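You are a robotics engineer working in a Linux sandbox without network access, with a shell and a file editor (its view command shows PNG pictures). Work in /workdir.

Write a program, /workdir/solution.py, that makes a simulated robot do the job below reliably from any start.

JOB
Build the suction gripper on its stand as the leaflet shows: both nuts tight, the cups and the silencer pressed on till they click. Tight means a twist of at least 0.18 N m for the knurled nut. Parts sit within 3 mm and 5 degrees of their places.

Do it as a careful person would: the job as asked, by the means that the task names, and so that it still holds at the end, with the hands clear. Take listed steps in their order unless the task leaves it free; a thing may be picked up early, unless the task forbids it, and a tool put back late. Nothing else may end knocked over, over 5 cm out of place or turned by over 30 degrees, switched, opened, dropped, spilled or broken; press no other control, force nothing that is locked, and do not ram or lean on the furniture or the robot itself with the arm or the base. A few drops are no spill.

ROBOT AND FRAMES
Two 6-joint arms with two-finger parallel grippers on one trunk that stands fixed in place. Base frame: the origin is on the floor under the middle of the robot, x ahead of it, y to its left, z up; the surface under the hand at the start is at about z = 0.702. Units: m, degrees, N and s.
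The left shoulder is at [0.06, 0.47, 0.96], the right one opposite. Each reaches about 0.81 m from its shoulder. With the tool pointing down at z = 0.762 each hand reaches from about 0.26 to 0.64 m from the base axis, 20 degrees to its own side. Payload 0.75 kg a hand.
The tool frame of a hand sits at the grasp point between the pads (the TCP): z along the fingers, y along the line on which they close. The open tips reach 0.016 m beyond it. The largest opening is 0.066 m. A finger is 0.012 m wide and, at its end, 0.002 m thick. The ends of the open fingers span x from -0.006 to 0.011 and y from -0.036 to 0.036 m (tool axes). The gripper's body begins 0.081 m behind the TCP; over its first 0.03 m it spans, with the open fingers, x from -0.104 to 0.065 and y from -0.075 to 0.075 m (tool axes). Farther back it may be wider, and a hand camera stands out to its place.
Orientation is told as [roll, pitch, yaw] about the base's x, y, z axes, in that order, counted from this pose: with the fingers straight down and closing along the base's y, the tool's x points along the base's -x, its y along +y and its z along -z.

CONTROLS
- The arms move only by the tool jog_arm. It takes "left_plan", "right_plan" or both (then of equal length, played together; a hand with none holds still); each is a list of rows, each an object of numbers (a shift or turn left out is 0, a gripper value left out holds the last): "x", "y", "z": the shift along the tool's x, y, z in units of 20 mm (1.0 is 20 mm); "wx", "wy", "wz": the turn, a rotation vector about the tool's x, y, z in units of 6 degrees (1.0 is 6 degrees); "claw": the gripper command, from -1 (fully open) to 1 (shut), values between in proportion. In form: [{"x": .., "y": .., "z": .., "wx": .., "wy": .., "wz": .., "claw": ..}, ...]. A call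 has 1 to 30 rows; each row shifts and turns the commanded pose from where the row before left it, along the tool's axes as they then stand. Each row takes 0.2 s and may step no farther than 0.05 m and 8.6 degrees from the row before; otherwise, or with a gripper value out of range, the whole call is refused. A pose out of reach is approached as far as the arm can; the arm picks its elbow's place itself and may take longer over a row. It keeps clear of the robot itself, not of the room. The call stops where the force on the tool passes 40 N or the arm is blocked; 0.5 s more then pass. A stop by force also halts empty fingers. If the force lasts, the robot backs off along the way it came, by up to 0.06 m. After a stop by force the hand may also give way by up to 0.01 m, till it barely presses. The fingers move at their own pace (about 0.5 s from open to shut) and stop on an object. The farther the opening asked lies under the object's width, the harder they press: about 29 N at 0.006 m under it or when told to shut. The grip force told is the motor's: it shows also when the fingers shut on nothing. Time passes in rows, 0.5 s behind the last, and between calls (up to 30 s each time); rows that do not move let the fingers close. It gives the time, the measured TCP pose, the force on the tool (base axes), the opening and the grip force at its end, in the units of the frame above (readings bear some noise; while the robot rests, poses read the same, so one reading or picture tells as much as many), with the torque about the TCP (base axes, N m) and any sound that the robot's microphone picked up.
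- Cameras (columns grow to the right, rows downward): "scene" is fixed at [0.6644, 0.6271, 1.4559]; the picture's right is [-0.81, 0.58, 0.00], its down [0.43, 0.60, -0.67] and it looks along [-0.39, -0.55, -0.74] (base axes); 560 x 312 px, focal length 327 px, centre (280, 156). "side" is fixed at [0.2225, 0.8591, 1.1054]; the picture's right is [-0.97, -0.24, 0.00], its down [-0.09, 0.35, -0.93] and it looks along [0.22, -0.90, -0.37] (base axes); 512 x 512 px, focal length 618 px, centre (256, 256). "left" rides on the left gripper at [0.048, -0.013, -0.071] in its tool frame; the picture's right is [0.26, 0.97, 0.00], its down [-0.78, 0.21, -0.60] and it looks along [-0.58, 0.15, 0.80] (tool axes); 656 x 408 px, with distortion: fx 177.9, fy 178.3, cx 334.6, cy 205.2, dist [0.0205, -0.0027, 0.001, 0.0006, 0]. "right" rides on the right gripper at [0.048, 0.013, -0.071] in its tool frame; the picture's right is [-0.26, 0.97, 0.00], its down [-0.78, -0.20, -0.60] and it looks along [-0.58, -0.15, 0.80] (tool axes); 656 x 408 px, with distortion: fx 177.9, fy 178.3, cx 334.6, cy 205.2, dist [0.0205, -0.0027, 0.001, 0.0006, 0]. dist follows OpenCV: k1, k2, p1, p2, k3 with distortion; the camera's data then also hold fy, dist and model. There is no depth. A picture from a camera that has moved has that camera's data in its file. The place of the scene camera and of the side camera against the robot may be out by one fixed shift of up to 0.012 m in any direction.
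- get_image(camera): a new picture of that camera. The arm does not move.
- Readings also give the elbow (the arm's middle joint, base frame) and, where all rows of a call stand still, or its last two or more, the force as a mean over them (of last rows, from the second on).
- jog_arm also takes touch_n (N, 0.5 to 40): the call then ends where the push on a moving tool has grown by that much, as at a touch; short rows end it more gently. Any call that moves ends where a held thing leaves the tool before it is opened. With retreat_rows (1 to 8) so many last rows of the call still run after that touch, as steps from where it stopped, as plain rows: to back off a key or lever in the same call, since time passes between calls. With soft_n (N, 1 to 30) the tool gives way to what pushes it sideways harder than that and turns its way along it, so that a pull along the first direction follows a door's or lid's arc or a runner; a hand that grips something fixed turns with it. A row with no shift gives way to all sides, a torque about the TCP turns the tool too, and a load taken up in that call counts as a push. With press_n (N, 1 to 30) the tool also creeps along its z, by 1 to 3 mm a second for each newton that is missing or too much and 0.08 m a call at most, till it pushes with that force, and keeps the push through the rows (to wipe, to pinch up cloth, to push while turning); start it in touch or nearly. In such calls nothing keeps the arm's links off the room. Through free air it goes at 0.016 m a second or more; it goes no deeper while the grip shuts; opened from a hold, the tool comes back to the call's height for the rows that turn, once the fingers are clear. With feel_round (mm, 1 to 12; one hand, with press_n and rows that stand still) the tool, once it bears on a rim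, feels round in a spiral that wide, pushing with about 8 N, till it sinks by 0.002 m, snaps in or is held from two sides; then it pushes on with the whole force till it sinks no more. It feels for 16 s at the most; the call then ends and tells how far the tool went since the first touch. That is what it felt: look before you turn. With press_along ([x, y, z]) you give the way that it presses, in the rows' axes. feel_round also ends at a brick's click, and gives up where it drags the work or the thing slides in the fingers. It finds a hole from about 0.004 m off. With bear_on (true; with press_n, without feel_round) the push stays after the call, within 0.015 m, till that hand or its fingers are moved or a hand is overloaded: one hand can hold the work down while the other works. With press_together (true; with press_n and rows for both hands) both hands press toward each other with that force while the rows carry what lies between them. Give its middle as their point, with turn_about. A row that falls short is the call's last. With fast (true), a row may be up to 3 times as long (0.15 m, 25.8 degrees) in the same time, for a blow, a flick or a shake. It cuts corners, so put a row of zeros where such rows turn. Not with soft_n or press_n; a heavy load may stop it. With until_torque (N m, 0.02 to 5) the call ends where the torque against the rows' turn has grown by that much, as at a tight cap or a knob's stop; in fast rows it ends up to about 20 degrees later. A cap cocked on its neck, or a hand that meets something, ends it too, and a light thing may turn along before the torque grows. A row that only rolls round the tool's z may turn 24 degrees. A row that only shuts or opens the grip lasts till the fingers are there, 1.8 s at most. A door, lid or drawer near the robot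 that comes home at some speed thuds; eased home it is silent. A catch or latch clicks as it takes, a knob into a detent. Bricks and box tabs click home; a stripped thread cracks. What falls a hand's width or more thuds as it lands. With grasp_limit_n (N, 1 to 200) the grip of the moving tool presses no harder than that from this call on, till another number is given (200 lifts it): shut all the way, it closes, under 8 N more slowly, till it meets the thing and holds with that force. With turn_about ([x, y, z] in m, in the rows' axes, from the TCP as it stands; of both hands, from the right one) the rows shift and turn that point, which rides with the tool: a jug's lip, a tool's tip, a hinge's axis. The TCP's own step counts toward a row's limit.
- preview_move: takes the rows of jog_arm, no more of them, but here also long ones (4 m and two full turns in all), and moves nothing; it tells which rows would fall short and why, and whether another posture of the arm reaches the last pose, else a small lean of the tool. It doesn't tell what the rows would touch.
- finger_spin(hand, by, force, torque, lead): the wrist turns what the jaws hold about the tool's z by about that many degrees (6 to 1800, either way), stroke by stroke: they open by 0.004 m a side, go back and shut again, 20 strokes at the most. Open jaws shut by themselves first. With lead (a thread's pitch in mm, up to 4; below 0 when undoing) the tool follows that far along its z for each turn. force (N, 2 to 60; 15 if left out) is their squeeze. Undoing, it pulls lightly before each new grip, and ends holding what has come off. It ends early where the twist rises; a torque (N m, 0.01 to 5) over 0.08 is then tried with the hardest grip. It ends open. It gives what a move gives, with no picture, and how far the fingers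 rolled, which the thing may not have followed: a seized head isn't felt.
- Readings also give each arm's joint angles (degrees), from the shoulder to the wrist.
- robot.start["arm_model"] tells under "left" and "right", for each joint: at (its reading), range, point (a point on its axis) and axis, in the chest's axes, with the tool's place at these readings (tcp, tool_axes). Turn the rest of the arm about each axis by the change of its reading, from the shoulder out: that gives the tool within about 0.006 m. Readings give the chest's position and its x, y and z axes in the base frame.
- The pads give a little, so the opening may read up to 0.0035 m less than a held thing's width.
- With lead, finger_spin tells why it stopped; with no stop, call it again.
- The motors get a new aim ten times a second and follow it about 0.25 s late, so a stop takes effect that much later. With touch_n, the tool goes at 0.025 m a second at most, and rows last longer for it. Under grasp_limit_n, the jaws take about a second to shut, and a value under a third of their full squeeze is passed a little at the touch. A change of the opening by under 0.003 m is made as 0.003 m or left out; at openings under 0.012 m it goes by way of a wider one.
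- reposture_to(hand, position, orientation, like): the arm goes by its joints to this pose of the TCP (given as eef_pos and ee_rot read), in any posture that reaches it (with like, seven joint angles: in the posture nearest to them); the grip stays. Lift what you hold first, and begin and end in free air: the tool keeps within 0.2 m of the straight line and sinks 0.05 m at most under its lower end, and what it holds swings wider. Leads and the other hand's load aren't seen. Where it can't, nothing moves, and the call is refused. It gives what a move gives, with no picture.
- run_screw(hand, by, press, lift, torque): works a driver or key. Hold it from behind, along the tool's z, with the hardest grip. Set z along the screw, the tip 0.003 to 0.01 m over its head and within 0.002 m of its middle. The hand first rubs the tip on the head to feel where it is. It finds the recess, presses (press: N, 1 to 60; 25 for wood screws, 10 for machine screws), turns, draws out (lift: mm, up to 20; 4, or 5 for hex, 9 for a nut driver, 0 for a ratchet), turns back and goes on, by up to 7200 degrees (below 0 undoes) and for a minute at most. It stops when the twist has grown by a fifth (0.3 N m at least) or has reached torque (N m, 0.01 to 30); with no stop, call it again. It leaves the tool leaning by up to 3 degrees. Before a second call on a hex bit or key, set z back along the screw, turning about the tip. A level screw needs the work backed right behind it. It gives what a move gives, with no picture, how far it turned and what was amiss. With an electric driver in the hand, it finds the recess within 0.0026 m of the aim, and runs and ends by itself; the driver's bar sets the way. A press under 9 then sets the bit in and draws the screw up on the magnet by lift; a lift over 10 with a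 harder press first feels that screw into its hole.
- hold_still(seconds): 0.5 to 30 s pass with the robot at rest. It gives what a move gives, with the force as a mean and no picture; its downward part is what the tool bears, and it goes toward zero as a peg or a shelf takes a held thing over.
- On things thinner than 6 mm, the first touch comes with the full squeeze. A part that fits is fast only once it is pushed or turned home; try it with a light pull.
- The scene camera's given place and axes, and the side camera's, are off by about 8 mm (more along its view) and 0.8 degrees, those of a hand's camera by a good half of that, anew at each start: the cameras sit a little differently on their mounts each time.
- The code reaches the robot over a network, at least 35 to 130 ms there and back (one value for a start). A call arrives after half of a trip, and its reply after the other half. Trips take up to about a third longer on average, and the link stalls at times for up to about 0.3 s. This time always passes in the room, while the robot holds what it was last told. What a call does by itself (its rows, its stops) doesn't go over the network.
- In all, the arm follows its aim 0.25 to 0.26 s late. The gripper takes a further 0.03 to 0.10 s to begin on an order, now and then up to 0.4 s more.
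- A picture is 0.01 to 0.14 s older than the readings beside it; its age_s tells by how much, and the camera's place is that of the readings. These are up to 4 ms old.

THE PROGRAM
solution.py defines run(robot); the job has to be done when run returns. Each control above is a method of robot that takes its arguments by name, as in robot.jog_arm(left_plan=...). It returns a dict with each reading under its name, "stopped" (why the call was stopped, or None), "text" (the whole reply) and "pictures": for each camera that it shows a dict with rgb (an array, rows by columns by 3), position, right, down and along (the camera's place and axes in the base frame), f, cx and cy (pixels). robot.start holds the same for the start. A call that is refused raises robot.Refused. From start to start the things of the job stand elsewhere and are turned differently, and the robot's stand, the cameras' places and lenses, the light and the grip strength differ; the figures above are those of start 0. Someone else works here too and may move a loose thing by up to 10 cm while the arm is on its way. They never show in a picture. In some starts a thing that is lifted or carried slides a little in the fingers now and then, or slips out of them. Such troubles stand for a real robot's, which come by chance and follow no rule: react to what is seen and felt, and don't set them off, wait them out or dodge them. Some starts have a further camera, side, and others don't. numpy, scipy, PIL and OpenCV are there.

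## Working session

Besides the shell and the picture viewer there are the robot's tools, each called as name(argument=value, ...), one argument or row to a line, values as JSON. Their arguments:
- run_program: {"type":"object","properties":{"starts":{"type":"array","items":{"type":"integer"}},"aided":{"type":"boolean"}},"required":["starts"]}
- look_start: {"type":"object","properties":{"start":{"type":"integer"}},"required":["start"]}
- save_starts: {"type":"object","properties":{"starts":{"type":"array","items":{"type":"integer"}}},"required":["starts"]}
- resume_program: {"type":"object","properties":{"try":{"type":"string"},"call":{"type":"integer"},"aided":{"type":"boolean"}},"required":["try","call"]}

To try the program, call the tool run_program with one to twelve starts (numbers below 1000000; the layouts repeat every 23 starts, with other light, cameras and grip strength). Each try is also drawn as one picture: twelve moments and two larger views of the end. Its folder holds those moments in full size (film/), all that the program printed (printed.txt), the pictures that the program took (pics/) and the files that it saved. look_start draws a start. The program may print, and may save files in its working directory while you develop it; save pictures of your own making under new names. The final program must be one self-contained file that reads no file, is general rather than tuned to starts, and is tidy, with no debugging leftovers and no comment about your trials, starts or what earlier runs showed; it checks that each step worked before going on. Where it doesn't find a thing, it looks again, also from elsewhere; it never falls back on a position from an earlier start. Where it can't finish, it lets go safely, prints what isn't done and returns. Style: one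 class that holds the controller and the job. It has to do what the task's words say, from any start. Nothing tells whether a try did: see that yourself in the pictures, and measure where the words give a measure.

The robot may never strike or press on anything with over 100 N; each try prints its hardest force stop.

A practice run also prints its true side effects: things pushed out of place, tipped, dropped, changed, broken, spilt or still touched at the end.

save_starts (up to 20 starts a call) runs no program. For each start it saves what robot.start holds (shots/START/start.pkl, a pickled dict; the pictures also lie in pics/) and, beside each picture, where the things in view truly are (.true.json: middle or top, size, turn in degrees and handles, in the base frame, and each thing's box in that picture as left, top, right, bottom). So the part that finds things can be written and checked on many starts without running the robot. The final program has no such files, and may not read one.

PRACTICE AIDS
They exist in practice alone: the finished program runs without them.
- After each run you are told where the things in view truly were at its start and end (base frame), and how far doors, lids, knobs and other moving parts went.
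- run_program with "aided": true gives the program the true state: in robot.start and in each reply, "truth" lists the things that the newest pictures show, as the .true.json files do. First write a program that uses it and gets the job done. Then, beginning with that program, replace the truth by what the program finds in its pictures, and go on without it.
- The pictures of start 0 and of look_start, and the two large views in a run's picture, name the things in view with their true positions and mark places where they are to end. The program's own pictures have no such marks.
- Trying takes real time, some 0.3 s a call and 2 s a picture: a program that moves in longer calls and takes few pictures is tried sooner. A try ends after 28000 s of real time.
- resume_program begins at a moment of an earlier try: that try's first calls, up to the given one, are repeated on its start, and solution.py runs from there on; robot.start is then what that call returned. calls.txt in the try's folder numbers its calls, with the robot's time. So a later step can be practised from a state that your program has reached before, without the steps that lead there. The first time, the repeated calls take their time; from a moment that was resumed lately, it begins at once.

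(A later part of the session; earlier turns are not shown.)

```bash
cd /workdir; cat src/i_plan.py src/j_handle.py src/k_mount.py src/l_job.py; cat devrun.py mk.sh
```

```text
    # ------------------------------------------------------------ planning

    def grasp_costs(self, arm, kind, poses, grasps, bodies, lenient=False):
        """What it costs an arm to hold a part, for each of its poses, grasps and symmetries."""
        T = poses[:, None, None] @ SYMMETRIES[kind] @ np.array([grasp.T for grasp in grasps])[:, None]
        costs = np.full(T.shape[:3], np.inf)
        at = np.array(np.nonzero((T[..., 2, 2] < -0.5) & (np.abs(T[..., 2, 1]) < 0.6)))
        tools = T[tuple(at)]
        behind = tools @ frame(None, (0, 0, -0.045))
        room = np.min([leeway(self.joints(arm, P)) for P in (tools, behind, shifted(tools, UP * 0.055))], axis=0)
        room += 1.2 * DEG * (lenient - 1)
        widths = np.array([grasp.width for grasp in grasps])[at[1]]
        for width in np.unique(widths):
            keep, gaps = np.flatnonzero((widths == width) & (room > 0)), 0.02
            for P, opening in ((tools, width + 8 * MM), (tools, width - 2 * MM), (behind, width + 8 * MM)):
                if len(keep):
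                    gaps = np.minimum(gaps, clearance(P[keep], hand_points(opening), bodies, 0.012) + 1.5 * MM * lenient)
                    keep, gaps = keep[gaps > 0], gaps[gaps > 0]
            tilts = np.arccos(np.clip(-tools[keep, 2, 2], -1, 1))
            costs[tuple(at[:, keep])] = 4 * MM / (gaps + MM) + 4 * DEG / (room[keep] + DEG) + tilts ** 2
        return costs

    def seat_costs(self, arm, seat, grasps, bodies, lenient=False):
        """The same at a seat, for each grasp and symmetry; a nut needs room to be turned."""
        pose = self.seat_pose(seat)
        costs = self.grasp_costs(arm, seat.kind, pose[None], grasps, bodies, lenient)[0]
        if seat.kind == 'nut':
            costs = np.max([np.roll(costs.reshape(-1, 2, 24), k, axis=2).reshape(-1, 48) for k in range(5)], axis=0)
            tools = pose @ SYMMETRIES['nut'] @ np.array([grasp.T for grasp in grasps])[:, None]
            rolls = self.joints(arm, tools)[..., 5].reshape(-1, 2, 24)
            costs[(np.abs(rolls - np.roll(rolls, 4, axis=2)) > 2).reshape(-1, 48)] = np.inf
        return costs + np.array([[np.inf if grasp.endwise else grasp.cost] for grasp in grasps])

    def stopovers(self, thing):
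        """Free places and steady ways in which a part can be put down to be taken anew."""
        s, (x, y) = thing.shape, self.stand.T[:2, 3]
        bodies = self.obstacles(thing) + [(ROOM_OVER_STAND, self.stand.T)]
        spots = np.array([(x + ahead, side, TABLE + 0.008) for ahead in np.arange(-0.17, 0.12, 0.02)
                          for side in np.arange(-0.42, 0.43, 0.02)])
        if thing.kind in PLATES:
            poses = np.array([resting(s, R, spot) for spot in spots[np.abs(spots[:, 1]) < 0.25] for R in directions((0,), 1)])
            poses = (poses[:, None] @ np.array([twist(np.r_[0, 0, 0, UP * k * 15 * DEG], s.centre) for k in range(24)])).reshape(-1, 4, 4)
            corners = apply(poses, s.blocks[0].corners)
            poses = poses[self.on_table(corners.reshape(-1, 3), 0.02).reshape(-1, 8).all(1)]
            gaps = clearance(poses, part_points(s, np.eye(4)), bodies[:-1], floor=0)
            return poses[gaps > min(0.012, max(0.004, gaps.max() - 0.004))]
        spots = spots[self.on_table(spots, -0.03)]
        gaps = clearance(frame(None, spots), np.zeros((1, 4)), bodies, 0.06, floor=0)
        merits = np.minimum(gaps, 0.205 - x + spots[:, 0]) - 0.08 * np.abs(spots[:, 1] - y / 2)
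        chosen = []
        for k in np.argsort(-merits):
            if len(chosen) < 8 and gaps[k] > s.radius + 5 * MM and all(norm(spots[k] - spot) > 0.065 for spot in chosen):
                chosen.append(spots[k])
        turns = directions((90,), 12) + (directions((0,), 1) if thing.kind in (*CUPS, *RINGS) else [])
        return np.array([resting(s, R, spot) for spot in chosen for R in turns]).reshape(-1, 4, 4)

    def route(self, thing, seat, aside=False):
        """The cheapest way to get a part to a seat, by way of the table if need be (or, with aside, for sure).

        Gives the cost, and the first leg's arm, grasp, pose of taking and pose of leaving (None for the seat)."""
        kind, grasps, bodies, held = thing.kind, GRASPS[thing.kind], self.obstacles(thing), thing.holder is not None
        noise = lambda costs: costs + self.rng.random(costs.shape) * min(thing.failures, 3)
        if held:
            arms, first = [thing.holder], [Record(**{**vars(thing.grasp), 'T': inverse(thing.T)})]
            takes = np.zeros((1, 1, 1))
        else:
            arms, first = self.arms, grasps
            takes = noise(np.array([self.grasp_costs(arm, kind, thing.T[None], first, bodies)[0] for arm in arms]))
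            takes += np.array([[4.0 * grasp.endwise] for grasp in first])
        ends = noise(np.array([self.seat_costs(arm, seat, first, bodies, held) for arm in arms]))
        totals = takes.min(2) + ends.min(2) + (np.inf if aside else 0)
        a, g = np.unravel_index(totals.argmin(), totals.shape)
        best = Record(cost=totals[a, g], goal=None, turn=SYMMETRIES[kind][ends[a, g].argmin()])
        stops = self.stopovers(thing) if best.cost > (12 if held else 7) and np.isfinite(takes).any() else []
        if len(stops):
            unsteady = 2.0 * (np.abs(stops[:, 2, 2]) < 0.5) * (kind in RINGS)
            holds = np.array([self.grasp_costs(arm, kind, stops, grasps, bodies) for arm in self.arms])
            legs = holds.min(3) + [4.0 * grasp.endwise for grasp in grasps]
            finals = np.array([self.seat_costs(arm, seat, grasps, bodies).min(1) for arm in self.arms])
            rest = 3 + unsteady + (legs + finals[:, None]).min((0, 2))
            rest = np.minimum(rest, 3 + unsteady + (legs + (legs + rest[:, None]).min(1)[:, None]).min((0, 2)))
            rest = np.minimum(rest, 60.0) if aside or held else rest
            holds = noise(self.grasp_costs(arms[0], kind, stops, first, bodies, True)[None] if held else holds)
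            totals = takes.min(2)[:, None] + holds.min(3) + rest[:, None]
            if totals.min() < best.cost:
                a, p, g = np.unravel_index(totals.argmin(), totals.shape)
                best = Record(cost=totals.min(), goal=stops[p], turn=SYMMETRIES[kind][holds[a, p, g].argmin()])
        best.thing, best.arm, best.grasp, best.start = thing, arms[a], first[g], SYMMETRIES[kind][takes[a, g].argmin()]
        print('  route', kind, 'held' if held else self.middle(thing) * 1e3, '%.1f' % best.cost, best.arm.name, 'endwise' if best.grasp.endwise else 'beta %.0f h %.0f' % (np.arctan2(best.grasp.T[:2, 2] @ -best.grasp.T[:2, 0] if held else best.grasp.T[0, 2], -best.grasp.T[2, 2]) / DEG, apply(best.grasp.T, best.grasp.pinch)[2] * 1e3), 'seat' if best.goal is None else (best.goal[:3, 3] * 1e3, best.goal[:3, 2]))  #DEV
        return best

    # ------------------------------------------------------------ taking and putting down

    def opening(self, T, width, thing):
        """The widest of a few openings at which the fingers have room round a part."""
        openings = np.minimum(width + np.array([16, 12, 8]) * MM, WIDEST)
        gaps = np.array([clearance(T[None], hand_points(opening), self.obstacles(thing))[0] for opening in openings])
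        return openings[np.argmax(gaps >= min(3 * MM, gaps.max() - 0.3 * MM))]

    def confirm(self, arm, thing):
        """Checks in a new picture that a loose part is where it is thought to be."""
        view = self.look(arm)
        self.doubt(thing, flat(1, 0.5, 1) if thing.kind in PLATES else spread(1, 2))
        return self.track(view, thing)

    def take(self, leg):
        """Grasps a part and lifts it."""
        arm, thing, grasp = leg.arm, leg.thing, leg.grasp
        thing.T = thing.T @ leg.start
        self.grip(arm, self.opening(thing.T @ grasp.T, grasp.width, thing))
        self.travel(arm, thing.T @ grasp.T @ frame(None, (0, 0, -0.045)))
        seen = self.confirm(arm, thing)
        if seen:
            self.line(arm, thing.T @ grasp.T @ frame(None, (0, 0, -0.022)))
            seen = self.confirm(arm, thing) or self.confirm(arm, thing)
        if not seen:
            thing.sure = False
            raise RuntimeError('a part is not where it was')
        self.settle(arm, thing.T @ grasp.T)
        miss = inverse(self.tool(arm)) @ thing.T @ grasp.T
        self.grip(arm, 0)
        print('  shut', thing.kind, 'miss', difference(miss, np.eye(4)) * SC, 'w %.1f' % (arm.width * 1e3))  #DEV
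        thing.sure = False
        if not grasp.width - 8 * MM < arm.width < grasp.width + 2 * MM:
            raise RuntimeError('a grasp missed')
        slip = np.r_[apply(miss, grasp.pinch) - grasp.pinch, rotvec(miss[:3, :3])] * (1, 0, 1, 0, 1, 0)
        arm.held, thing.holder, thing.grasp = thing, arm, grasp
        self.reset(thing, twist(slip, grasp.pinch) @ inverse(grasp.T), spread(np.array([1, 0.25, 1]), np.array([0.7, 3, 0.7])))
        self.rise(arm, 0.024, 0.006)
        self.rise(arm, 0.026)
        self.see_held(arm)

    def see_held(self, arm):
        if not any(self.look(arm).held for _ in range(2)):
            raise RuntimeError('the part in the hand is not seen as it should be')

    def let_go(self, arm):
        """Opens the fingers a little and draws them back."""
        thing = self.drop(arm)
        self.grip(arm, self.opening(self.tool(arm), thing.grasp.width, thing))
        self.line(arm, self.tool(arm) @ frame(None, (0, 0, -0.045)), 0.012, free=False)
        return thing

    def put_down(self, arm, goal):
        thing = arm.held
        self.travel(arm, shifted(goal, UP * 0.04) @ inverse(thing.T), 0.02)
        self.see_held(arm)
        self.line(arm, shifted(goal, UP * 0.006) @ inverse(thing.T), 0.012)
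        self.line(arm, shifted(goal, -UP * 0.0015) @ inverse(thing.T), 0.004, free=False)
        print('  put', thing.kind, difference(self.where(thing), goal) * SC)  #DEV
        self.let_go(arm)
        thing.sure = thing.kind in PLATES and self.confirm(arm, thing)

    def carry(self, thing, seat, aside=False):
        """Takes a part one leg nearer to a seat, or with aside out of the way; tells whether there was a way."""
        if not thing.sure and thing.holder is None:
            self.seek(thing)
        leg = self.route(thing, seat, aside)
        if np.isinf(leg.cost):
            return False
        if thing.holder is None:
            self.take(leg)
            leg = self.route(thing, seat, aside)
            if np.isinf(leg.cost):
                raise RuntimeError('there is no place for the part as it is held')
        thing.T = thing.T @ inverse(leg.turn)
        if leg.goal is None:
            self.mount(leg.arm, seat)
        else:
            self.put_down(leg.arm, leg.goal)
        return True

    # ------------------------------------------------------------ fitting

    def gap(self, arm, seat):
        """The shift and turn by which the held part is off its seat."""
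        return difference(self.where(arm.held), self.seat_pose(seat))

    def over(self, arm, seat, height):
        """The tool pose that holds the part so high over its seat."""
        return shifted(self.seat_pose(seat), UP * height) @ inverse(arm.held.T)

    def steer(self, arm, seat, height):
        self.follow(arm, [self.correction(arm, self.over(arm, seat, height), self.where(arm.held)[:3, 3])], 0.008)

    def rub(self, arm, seat, reach, depth):
        """Lowers the held part onto its mate and, pressing lightly, sweeps it to and fro with the wrist."""
        tip = self.where(arm.held)[:3, 3]
        J = jacobian(arm.shoulder, arm.q + arm.offset, tip)
        q = self.correction(arm, self.over(arm, seat, seat.entry - depth), tip)
        weights = 1 / np.array([0.3 * MM, 0.3 * MM, 1, 2 * DEG, 2 * DEG, 0.4 * DEG if seat.kind in PLATES else 5 * DEG])
        sweep = np.r_[np.zeros((3, 6)), np.linalg.pinv(J[:, 3:] * weights[:, None]) * weights]
        down = -np.linalg.solve(J, np.eye(6)[2])
        slow = unit(J[2] @ sweep[:, :2] + 1e-6)
        steps = [np.r_[slow * b + slow[::-1] * (1, -1) * 1.2 * reach * np.sin(k * np.pi / 2), 0, 0, 0, 0]
                 for k, b in enumerate(np.linspace(-reach, reach, 25))]
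        steps = [sweep @ step + down * (J[2] @ sweep @ step) for step in steps]
        rows = self.commands(arm, [q + steps[0]], 0.004)[0]
        self.jog(arm, rows + [rows[-1] + step - steps[0] for step in steps])

    def enter(self, arm, seat):
        """Brings the held part over its seat and feels it in."""
        clear = seat.entry + (0.019 if seat.kind == 'keeper' else 0.008)
        self.travel(arm, self.over(arm, seat, clear + 0.015), 0.02)
        self.see_held(arm)
        for attempt in range(6):
            self.line(arm, self.over(arm, seat, clear), 0.008)
            self.see_held(arm)
            self.steer(arm, seat, clear - 0.004)
            self.see_held(arm)
            print('   hover', self.gap(arm, seat) * SC)  #DEV
            self.rub(arm, seat, (2.2 + 0.4 * attempt) * MM, 3 * MM)
            landed = self.gap(arm, seat)
            self.rise(arm, -6 * MM, 0.004)
            pushed = self.gap(arm, seat)
            print('   RUB', seat.kind, attempt, 'landed', landed * SC - np.eye(6)[2] * seat.entry * 1e3, 'pushed', pushed * SC - np.eye(6)[2] * seat.entry * 1e3, self.reply[arm.name + '_wrist_force'], self.sounds())  #DEV
            if landed[2] - pushed[2] > 3 * MM or seat.kind in ('nut', *CUPS):
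                return
            self.look(arm)  #DEV
            self.rise(arm, clear - pushed[2] + 2 * MM)
        raise RuntimeError('a part did not go in')

    def sounds(self):
        return [line for line in self.reply['text'].split('\n') if not line.startswith(('left_', 'right_', 'chest', 'time'))]

    def press(self, arm, forces):
        self.push(arm, arm.q, self.where(arm.held)[:3, 3], [-UP * force for force in forces])

    def mount(self, arm, seat):
        """Fits the held part on its seat, lets go and checks that it sits there."""
        self.enter(arm, seat)
        if seat.kind == 'nut':
            self.screw(arm, seat)
        else:
            for _ in range(3 * (seat.kind not in CUPS)):
                height = self.gap(arm, seat)[2]
                self.rise(arm, -height - 3 * MM, 0.005)
                print('   home', self.gap(arm, seat) * SC, self.reply[arm.name + '_wrist_force'], self.sounds())  #DEV
                if self.gap(arm, seat)[2] < 2 * MM:
                    break
            for force in (8, 14, 20, 26) if seat.kind in (*CUPS, 'silencer') else ():
                self.press(arm, [force / 2, force, force])
                print('   press', force, self.gap(arm, seat) * SC, self.reply[arm.name + '_wrist_force'], self.sounds())  #DEV
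                if 'click' in self.reply['text']:
                    break
            self.look(arm)  #DEV
            self.jog(arm, [arm.q + arm.sag + self.slack(arm)])
        self.inspect(arm, self.let_go(arm), seat)

    def inspect(self, arm, thing, seat):
        """Counts a part as built in if pictures show it at its seat."""
        views = [self.look(arm)]
        for _ in range(2):
            pose = self.seat_pose(seat)
            found = fit_views(views, thing.shape, pose, spread(np.array([0.5, 0.5, 2.5]), 1), self.bodies(thing))
            miss = difference(found.T, pose)
            print('  CHECK', seat.kind, 'q %.2f' % found.quality, miss * SC)  #DEV
            if found.quality > 0.3 and norm(miss[:3]) < 2.5 * MM:
                thing.seat, seat.thing = seat, thing
                self.reset(thing, pose, flat(0.7, 0.5, 0.5), self.stand)
                return
            views += self.glance(apply(pose, thing.shape.centre), 0.07, [UP], [arm])
        raise RuntimeError('a part does not sit at its place')

    def screw(self, arm, seat):
        raise KeyboardInterrupt

    # ------------------------------------------------------------ the job

    def small_parts(self):
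        return [thing for thing in self.of(*GRASPS) if thing.kind not in PLATES and not thing.lost]

    def set_aside(self, thing):
        seat = next(seat for seat in self.seats if seat.kind == thing.kind and seat.thing is None)
        return self.carry(thing, seat, aside=True)

    def in_the_way(self, seat):
        """The loose parts that lie on the stand before the manifold goes there, or on a plate that is to be lifted."""
        rooms = [(ROOM_OVER_STAND, self.stand.T)] if seat.kind == 'manifold' else []
        rooms += [(room_over(plate.shape), plate.T) for plate in self.of(seat.kind) if plate.kind in PLATES and not plate.lost]
        blockers = [thing for thing in self.small_parts() if rooms and
                    clearance(thing.T[None], part_points(thing.shape, np.eye(4)), rooms, floor=0)[0] < 0]
        return sorted(blockers, key=lambda thing: -self.middle(thing)[2])

    def advance(self, seat):
        """Does the next thing that brings a part to a seat."""
        for arm in self.arms:
            if arm.held:
                return self.carry(arm.held, seat) if arm.held.kind == seat.kind else self.set_aside(arm.held)
        if any(self.set_aside(thing) for thing in self.in_the_way(seat)):
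            return
        parts = sorted(self.of(seat.kind), key=lambda thing: thing.lost)
        if parts[0].lost:
            return self.seek(parts[0])
        parts = [thing for thing in parts if not thing.lost]
        if len(parts) > 1:
            parts.sort(key=lambda thing: self.route(thing, seat).cost + thing.failures)
        for self.current in parts:
            if self.carry(self.current, seat):
                return
        for thing in parts:
            neighbours = sorted(self.small_parts(), key=lambda other: norm(self.middle(other) - self.middle(thing)))
            if any(self.set_aside(other) for other in neighbours[:4] if other is not thing):
                return
        raise RuntimeError('no grasp was found')

    def back_off(self):
        """After a setback: frees the fingers unless they carry a part, and lifts the hand."""
        for arm in self.arms:
            if not arm.parked:
                if arm.held is None:
                    self.grip(arm, min(arm.width + 0.01, WIDEST))
                    self.line(arm, self.tool(arm) @ frame(None, (0, 0, -0.02)), 0.012, free=False)
                self.rise(arm, float(np.clip(TABLE + 0.14 - self.tool(arm)[2, 3], 0.01, 0.05)))

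    def fill(self, seat):
        setbacks = 0
        while seat.thing is None:
            try:
                self.current = None
                self.advance(seat)
                setbacks += 0.2
            except RuntimeError as trouble:
                print('  SETBACK', trouble, self.sounds())  #DEV
                setbacks += 1
                if self.current:
                    self.current.failures += 1
                if setbacks > 9:
                    raise
                self.back_off()

    def survey(self):
        views = self.take_bearings() + self.sweep()
        self.review(views, [])
        self.take_stock([view for view in views if view.T[2, 3] < TABLE + 0.33])
        self.floor = TABLE + 0.025


# ---- development harness
import pickle, time, os, sys, traceback
np.set_printoptions(suppress=True, linewidth=200, precision=2)
SC = np.array([1e3] * 3 + [1 / DEG] * 3)
class Tap:
    def __init__(s, robot):
        s._r = robot; s.start = robot.start; s.Refused = robot.Refused; s.n = 0; s.tag = ''; s.truth = robot.start.get('truth')
        s.f = open('tap.pkl', 'wb'); pickle.dump(s.start, s.f)
    def __getattr__(s, name):
        def call(**kw):
            r = getattr(s._r, name)(**kw); s.n += 1
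            light = dict(r, pictures={c: {k: v for k, v in p.items() if k != 'rgb'} for c, p in r.get('pictures', {}).items()})
            pickle.dump(dict(name=name, kw=kw, r=light, tag=s.tag, n=s.n), s.f); s.f.flush()
            if r.get('truth'): s.truth = r['truth']
            return r
        return call
def run(robot):
    tap = Tap(robot); t0 = time.time(); out = sys.stdout; sys.stdout = open('log.txt', 'w', buffering=1)
    try: experiment(tap)
    except Exception: print(traceback.format_exc()); print(traceback.format_exc()[-400:], file=out)
    sys.stdout = out; print('calls', tap.n, 'real', round(time.time() - t0), 'cpu', round(time.process_time()))

def save(b, name):
    keep = b.robot; b.robot = None
    for t in b.things: t.shape = None
    reply = b.reply; b.reply = {k: v for k, v in reply.items() if k != 'pictures'}
    pickle.dump(vars(b), open(name, 'wb')); b.robot = keep
    for t in b.things: t.shape = SHAPES[t.kind]
def restore(robot, name):
    b = GripperBuilder.__new__(GripperBuilder); vars(b).update(pickle.load(open(name, 'rb'))); b.robot = robot
    for t in b.things: t.shape = SHAPES[t.kind]
    return b
def stamp(b, text): print('== %s  call %d  t %.0f  cpu %.0f' % (text, b.robot.n, b.reply['time_s'], time.process_time()))
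_snap = GripperBuilder.snap
def snap(b, arm, picture=None):
    v = _snap(b, arm, picture); v.n = b.robot.n; print('     #%d %s' % (v.n, arm.name), b.tool(arm)[:3, 3] * 1e3); return v
GripperBuilder.snap = snap
def steps(b, first=0, last=99):
    for k, seat in list(enumerate(b.seats))[first:last]:
        stamp(b, 'seat %d %s' % (k, seat.kind)); save(b, 'ck%d_%d.pkl' % (k, b.robot.n)); b.fill(seat)
    stamp(b, 'end'); save(b, 'ckend_%d.pkl' % b.robot.n)
#!/bin/bash
# mk.sh [experiment.py] : builds solution.py
cd /workdir
if [ -n "$1" ]; then cat src/[a-y]_*.py devrun.py "$@" > solution.py; else cat src/[a-z]_*.py | grep -v '#DEV$' > solution.py; fi
python3 -c "import ast;ast.parse(open('solution.py').read())" && wc -l solution.py
```

```bash
cd /workdir; cat rerun.py; cat vdev.py | head -80; cat e11.py; grep -v '^     #' runs/014_start10/log.txt | grep -v '^      \(stand\|manif\|keeper\)' | cut -c1-170 | head -120
```

```text
# replays a logged try offline with the code it ran; collects what track() saw
from vdev import *
import io,contextlib
class Done(BaseException): pass
class Replay:
    class Refused(Exception): pass
    def __init__(s,run,upto=None): s.run=run; s.start,s.L=tap(run); s.i=0; s.tag=''; s.upto=upto or len(s.L); s.truth=s.start.get('truth')
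    def __getattr__(s,name):
        def call(**kw):
            if s.i>=s.upto: raise Done()
            while s.L[s.i]['name']!=name or name=='get_image' and s.L[s.i]['tag']!=s.tag:
                if name!='get_image': return s.reply
                if s.L[s.i]['name']=='get_image':
                    if s.tag=='': return s.shot
                else: s.reply=s.L[s.i]['r']; s.b.read(s.reply)
                s.i+=1
                if s.i>=s.upto: raise Done()
            l=s.L[s.i]; s.i+=1; r=dict(l['r']); s.last=l
            if name!='get_image': s.reply=r
            if name=='get_image':
                c=kw['camera']; p=dict(r['pictures'][c]); r['pictures']={c:p}
                if 'rgb' not in p: p['rgb']=rgb(s.run,l)
                s.shot=r
            return r
        return call
def rerun(run,upto=None,patch=None,entry='experiment',quiet=True,code=None):
    g={'__name__':'x'}; exec(open(code or f'/workdir/runs/{run}/solution.py').read(),g); d='/tmp/x_'+run.split('_')[1]; os.makedirs(d,exist_ok=True); os.chdir(d); C=g['GripperBuilder']; rob=Replay(run,upto); seen=[]; box=Record(b=None,g=g,robot=rob)
    track=C.track; init=C.__init__
    def tr(b,view,thing,*a,**k):
        r=track(b,view,thing,*a,**k)
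        seen.append(Record(n=rob.i,tag=rob.last['tag'] if rob.i else '',view=Record(**vars(view)),kind=thing.kind,T=b.where(thing),held=thing.holder is not None,res=r,id=[t is thing for t in b.things].index(True),others=[(t.kind,b.where(t)) for t in b.things if t is not thing and not t.lost],tool=b.tool(view.arm),width=view.arm.width)); return r
    def ini(b,*a,**k): box.b=rob.b=b; init(b,*a,**k)
    C.track=tr; C.__init__=ini
    if patch: patch(g)
    with contextlib.redirect_stdout(io.StringIO()) if quiet else contextlib.nullcontext():
        try: g[entry](rob)
        except Done: pass
    os.chdir('/workdir'); box.seen=seen; return box
import os,sys,time,pickle,glob,json
os.environ.setdefault('OMP_NUM_THREADS','1'); os.environ.setdefault('OPENBLAS_NUM_THREADS','1')
for f in sorted(glob.glob('/workdir/src/[a-e]_*.py')): exec(compile(open(f).read(),f,'exec'))
from dev import sheet,log,gam,truth,loadpic
np.set_printoptions(suppress=True,linewidth=220,precision=2)
def rpose(r,h):
    a=np.array(r[h+'_ee_rot'])*DEG; return frame(spin(2,a[2])@spin(1,a[1])@spin(0,a[0])@np.diag([-1.,1,-1]),r[h+'_eef_pos'])
def draw(view,bodies,others=[],s=3,crop=True,edges=None,pad=12):
    e=edges or visible_edges(view,bodies,others)
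    im=np.clip(view.rgb*190,0,255).astype(np.uint8)
    lo,hi=np.zeros(2,int),np.array(im.shape[1::-1])
    if crop and len(e.pixels): lo=np.maximum(e.pixels.min(0)-pad,0).astype(int); hi=np.minimum(e.pixels.max(0)+pad,hi).astype(int)
    if s>20: s=s/max(hi-lo)
    im=cv2.resize(im[lo[1]:hi[1],lo[0]:hi[0]],None,fx=s,fy=s,interpolation=cv2.INTER_CUBIC)
    for i,u in enumerate(e.pixels):
        ok=e.found[i] if hasattr(e,'found') else True
        cv2.circle(im,tuple(np.rint(((u-lo+.5)*s-.5)*8).astype(int)),8,(0,255,0) if ok else (255,0,255),-1,cv2.LINE_AA,3)
    return im
def blinds(mount,w):
    return [(FINGERS[s],inverse(mount)@frame(None,(0,s*w/2,0))) for s in(1,-1)]
def mounts(L):
    out={}
    for h in('left','right'):
        its=[l for l in L if l['kind']=='pic' and l['tag']=='claw' and l['h']==h and l['r'][h+'_grip_width']>0.02]
        M0=inverse(rpose(its[0]['r'],h))@camera_pose(its[0]['pic']); M=M0; cov=spread(4,.4)
        for l in its:
            v=make_view(l['pic'],M); w=l['r'][h+'_grip_width']
            r=fit(v,[(FINGERS[s],frame(None,(0,s*w/2,0))) for s in(1,-1)],[],M[:3,3],cov)
            if r.share>.8: M=inverse(r.motion)@M; cov=r.cov*1.5
        out[h]=M
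    return out
SC=np.array([1e3]*3+[1/DEG]*3)
for f in ['']: exec(compile(''.join(open(f).read() for f in sorted(glob.glob('/workdir/src/[f-y]_*.py'))),'cls','exec'))
def tap(run):
    f=open(f'/workdir/runs/{run}/tap.pkl','rb'); first=pickle.load(f); L=[]
    if isinstance(first,tuple): return first
    try:
        while True: L.append(pickle.load(f))
    except (EOFError,pickle.UnpicklingError): pass
    files=sorted((f for f in glob.glob(f'/workdir/runs/{run}/pics/*.png') if not os.path.basename(f).startswith('000_')),key=lambda f:int(os.path.basename(f).split('_')[0]))
    G=[l for l in L if l['name']=='get_image']
    for l,f in zip(G,files[len(files)-len(G):] if len(files)>=len(G) else files): l['file']=f
    return first,L
def rgb(run,l):
    c=l['kw']['camera']; p=l['r']['pictures'][c]
    return p['rgb'] if 'rgb' in p else cv2.imread(l['file'])[:,:,::-1].copy()
def pics(run,tag=None): return [(list(l['r']['pictures'].values())[0]) for l in tap(run)[1] if l['name']=='get_image' and (tag is None or l['tag'] in tag)]
KIND={'gripper manifold':'manifold','keeper plate':'keeper','suction stem':'stem','spacer':'spacer','green suction cup':'green','red suction cup':'red','orange suction cup':'orange','knurled nut':'nut'}
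def tpose(t):
    k=KIND[t['name']]; c=np.array(t['centre']); R=spin(2,t['yaw']*DEG)
    if k in('manifold','keeper','stem','spacer') and t['tilt']<3: c[2]=t['foot_top_z'][0]; return frame(R,c-R@[.02*(k=='manifold'),0,0])
def replay(run,each=None):
    st,L=tap(run); b=GripperBuilder(Record(start=st)); arms={a.name:a for a in b.arms}; views=[]
    for a in b.arms: b.calibrate(b.snap(a,st['pictures'][a.name]))
    for t in st['truth']:
        if KIND[t['name']] in('manifold','keeper'): b.add(KIND[t['name']],tpose(t),spread(np.array([.4,.4,.2]),np.array([.02,.02,.3])))
    def see(a,p,tag):
        v=b.snap(a,p); b.calibrate(v); v.res=[b.track(v,t) for t in b.things]; v.q=a.q; v.reading=a.reading; v.width=a.width; v.tag=tag
        if tag!='claw': views.append(v)
    for a in b.arms: see(a,st['pictures'][a.name],'start')
    for l in L:
        if l['name']=='get_image': h=l['kw']['camera']; see(arms[h],l['r']['pictures'][h],l['tag'])
        else: b.read(l['r'])
    for v in views:
        a=v.arm; a.q,a.reading,a.width,a.play=v.q,v.reading,v.width,np.zeros(6); b.aim(v)
    return b,views
def ortho(v,z,x0,x1,y0,y1,res):
    X,Y=np.meshgrid(np.arange(x1,x0,-res),np.arange(y1,y0,-res),indexing='ij'); P=np.stack([X,Y,0*X+z],-1); uv=project(v,P)
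    return np.clip(sample(v.rgb,uv)*190*in_picture(v,uv)[...,None],0,255).astype(np.uint8)
def mosaic(V,z,x0,x1,y0,y1,res):
    X,Y=np.meshgrid(np.arange(x1,x0,-res),np.arange(y1,y0,-res),indexing='ij'); P=np.stack([X,Y,0*X+z],-1); best=np.full(X.shape,9.); out=np.zeros(X.shape+(3,),np.float32)
    for v in V:
        uv=project(v,P); S=P[::4,::4]; hid=hidden(v,S.reshape(-1,3),[(s,v.T@T) for s,T in v.blinds]).reshape(S.shape[:2])
        hid=cv2.resize(cv2.dilate(hid.astype(np.uint8),np.ones((3,3))),X.shape[::-1])>0
        d=norm(P-v.T[:3,3])**2/(v.T[2,3]-z)+9*(hid|~in_picture(v,uv)); m=d<best; out[m]=sample(v.rgb,uv)[m]; best[m]=d[m]
    return np.clip(out*200,0,255).astype(np.uint8)
def experiment(robot):
    b=GripperBuilder(robot); b.survey(); steps(b,0,0)
    for arm in b.arms: b.park(arm)
  stand? [(np.float64(0.92), 346, 271), (np.float64(0.59), 215, 87), (np.float64(0.44), 156, 5), (np.float64(0.43), 157, 30), (np.float64(0.91), 345, 266), (np.float64(0.
  stand [458.7  -81.9  702.03] leaflet [-36.61 110.24   1.96] [393, 618, 373, 332, 311] [array([-0.03, -0.15,  0.12, -0.52, -1.28,  0.55]), array([-2.13, -0.53,  0.25,  5
    plate manifold q 0.99 m 857 [386.65 117.38 703.11]
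  found manifold [406.14 122.66 729.55] 18.80094018542826
    plate keeper q 0.96 m 802 [ 464.76 -335.01  717.7 ]
  found keeper [ 464.23 -335.27  721.67] 176.79312257572587
    plate rack q 0.08 m 36 [ 444.72 -101.72  700.29]
    plate board q 0.16 m 68 [ 444.73 -101.42  707.28]
    plate rack q 0.13 m 59 [443.64 -98.61 701.42]
    plate board q 0.12 m 53 [446.72 -95.28 704.97]
    plate rack q 0.20 m 117 [463.27 -70.34 708.07]
    plate board q 0.11 m 63 [462.6  -76.67 713.52]
    plate rack q 0.29 m 109 [412.41 109.05 704.31]
    plate board q 0.07 m 27 [408.01 117.22 709.64]
    plate rack q 0.15 m 47 [434.63 189.14 703.75]
    plate board q 0.30 m 69 [434.9  190.04 708.4 ]
    plate rack q 0.07 m 24 [395.28 132.08 701.58]
    plate board q -0.05 m -21 [399.23 128.26 708.27]
    plate rack q 0.73 m 385 [433.69 278.29 702.48]
    plate board q 0.73 m 392 [433.53 277.93 709.13]
  found board [433.52 277.91 720.13] 4.222085340213038
    plate rack q 0.08 m 36 [ 444.72 -101.72  700.29]
    plate rack q 0.13 m 59 [443.64 -98.61 701.42]
    plate rack q 0.20 m 117 [463.27 -70.34 708.07]
    plate rack q 0.29 m 109 [412.41 109.05 704.31]
    plate rack q 0.18 m 51 [433.72 189.39 702.38]
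    plate rack q 0.07 m 24 [395.28 132.08 701.58]
    plate rack q 0.78 m 359 [433.57 278.32 702.72]
  found rack [433.56 278.33 714.72] 4.3608775780306654
    red hint 0.90 [ 474. -148.  740.] 4 True q 0.78 m 242 [ 473.18 -149.7   728.6 ] tilt 1
  found red [ 473.18 -149.7   728.6 ] axis [-0.   -0.01  1.  ] q 0.78
    red hint 0.71 [ 274. -360.  729.] 4 False q 0.66 m 236 [ 269.62 -357.67  718.81] tilt 0
  found red [ 269.62 -357.67  718.81] axis [-0.   -0.01  1.  ] q 0.66
    orange hint 0.86 [ 430. -164.  719.] 4 False q 0.69 m 291 [ 431.42 -164.95  722.99] tilt 88
  found orange [ 431.42 -164.95  722.99] axis [-0.5  -0.87  0.04] q 0.69
    orange hint 0.69 [ 278. -184.  719.] 4 False q 0.71 m 322 [ 269.04 -188.64  711.5 ] tilt 87
  found orange [ 269.04 -188.64  711.5 ] axis [0.45 0.89 0.04] q 0.71
    stem hint 0.76 [382. 296. 740.] 4 True q 0.72 m 355 [381.43 298.37 744.86] tilt 0
  found stem [381.43 298.37 744.86] axis [ 0.01 -0.    1.  ] q 0.72
    stem hint 0.74 [386. 252. 740.] 4 False q 0.74 m 364 [385.7  250.43 745.43] tilt 0
  found stem [385.7  250.43 745.43] axis [-0. -0.  1.] q 0.74
    stem hint 0.68 [334. 296. 740.] 4 False q 0.73 m 345 [332.01 295.11 745.73] tilt 0
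  found stem [332.01 295.11 745.73] axis [ 0. -0.  1.] q 0.73
    stem hint 0.64 [434. 300. 740.] 4 True q 0.73 m 306 [431.77 302.06 745.19] tilt 0
  found stem [431.77 302.06 745.19] axis [ 0.01 -0.    1.  ] q 0.73
    stem hint 0.61 [338. 248. 752.] 4 False q 0.76 m 314 [336.27 246.99 745.41] tilt 0
  found stem [336.27 246.99 745.41] axis [ 0. -0.  1.] q 0.76
    stem hint 0.58 [438. 252. 740.] 4 False q 0.79 m 329 [436.01 253.74 745.12] tilt 0
  found stem [436.01 253.74 745.12] axis [-0.01 -0.    1.  ] q 0.79
    silencer hint 0.53 [650. 244. 710.] 4 False q 0.83 m 417 [632.48 244.46 711.47] tilt 93
  found silencer [632.48 244.46 711.47] axis [ 0.99  0.13 -0.05] q 0.83
    green hint 0.65 [ 298. -456.  719.] 3 False q 0.67 m 249 [ 305.52 -454.87  721.64] tilt 118
  found green [ 305.52 -454.87  721.64] axis [-0.89 -0.01 -0.46] q 0.67
    green hint 0.58 [ 266. -268.  719.] 4 False q 0.49 m 183 [ 254.2  -273.96  713.93] tilt 88
      closer q 0.69 m 272 [ 254.28 -273.83  714.06] tilt 86
  found green [ 254.28 -273.83  714.06] axis [0.42 0.9  0.06] q 0.69
    spacer hint 0.31 [ 402. -252.  710.] 4 False q 0.32 m 108 [ 405.17 -252.7   719.28] tilt 94
      closer q 0.37 m 127 [ 404.42 -252.83  719.19] tilt 94
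  found spacer [ 404.42 -252.83  719.19] axis [ 0.02  1.   -0.07] q 0.37
    spacer hint 0.30 [482. 308. 740.] 4 False q 0.98 m 265 [481.77 305.91 733.21] tilt 1
  found spacer [481.77 305.91 733.21] axis [ 0.   -0.01  1.  ] q 0.98
    nut hint 0.28 [566. -72. 766.] 4 False q -0.10 m -27 [566.17 -68.36 770.82] tilt 74
    nut hint 0.28 [558.  52. 782.] 4 False q -0.01 m -4 [554.61  58.78 775.8 ] tilt 8
    nut hint 0.28 [570.  44. 766.] 4 False q 0.13 m 21 [548.64  56.28 767.57] tilt 44
    nut hint 0.26 [550. -68. 782.] 4 True q -0.04 m -9 [544.27 -61.18 786.71] tilt 53
    nut hint 0.26 [570.  64. 782.] 4 False q -0.05 m -16 [577.39  64.95 782.6 ] tilt 56
    nut hint 0.26 [ 562. -196.  766.] 4 False q -0.07 m -30 [ 562.94 -206.16  757.23] tilt 47
    nut hint 0.25 [486. 252. 729.] 4 False q -0.01 m -3 [487.33 253.04 736.11] tilt 42
    nut hint 0.24 [566. -60. 782.] 4 True q -0.08 m -34 [554.77 -55.73 784.65] tilt 88
    nut hint 0.24 [554.  36. 766.] 4 False q -0.13 m -28 [545.79  57.2  754.35] tilt 44
    nut hint 0.23 [558.  76. 782.] 4 False q 0.01 m 2 [558.57  79.02 791.82] tilt 44
    nut hint 0.23 [ 342. -176.  710.] 4 False q 0.73 m 307 [ 335.32 -180.47  709.17] tilt 3
  found nut [ 335.32 -180.47  709.17] axis [-0.04 -0.01  1.  ] q 0.73
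    nut hint 0.22 [562. -92. 766.] 4 True q -0.06 m -15 [555.08 -95.07 757.37] tilt 73
== end  call 91  t 192  cpu 62
```

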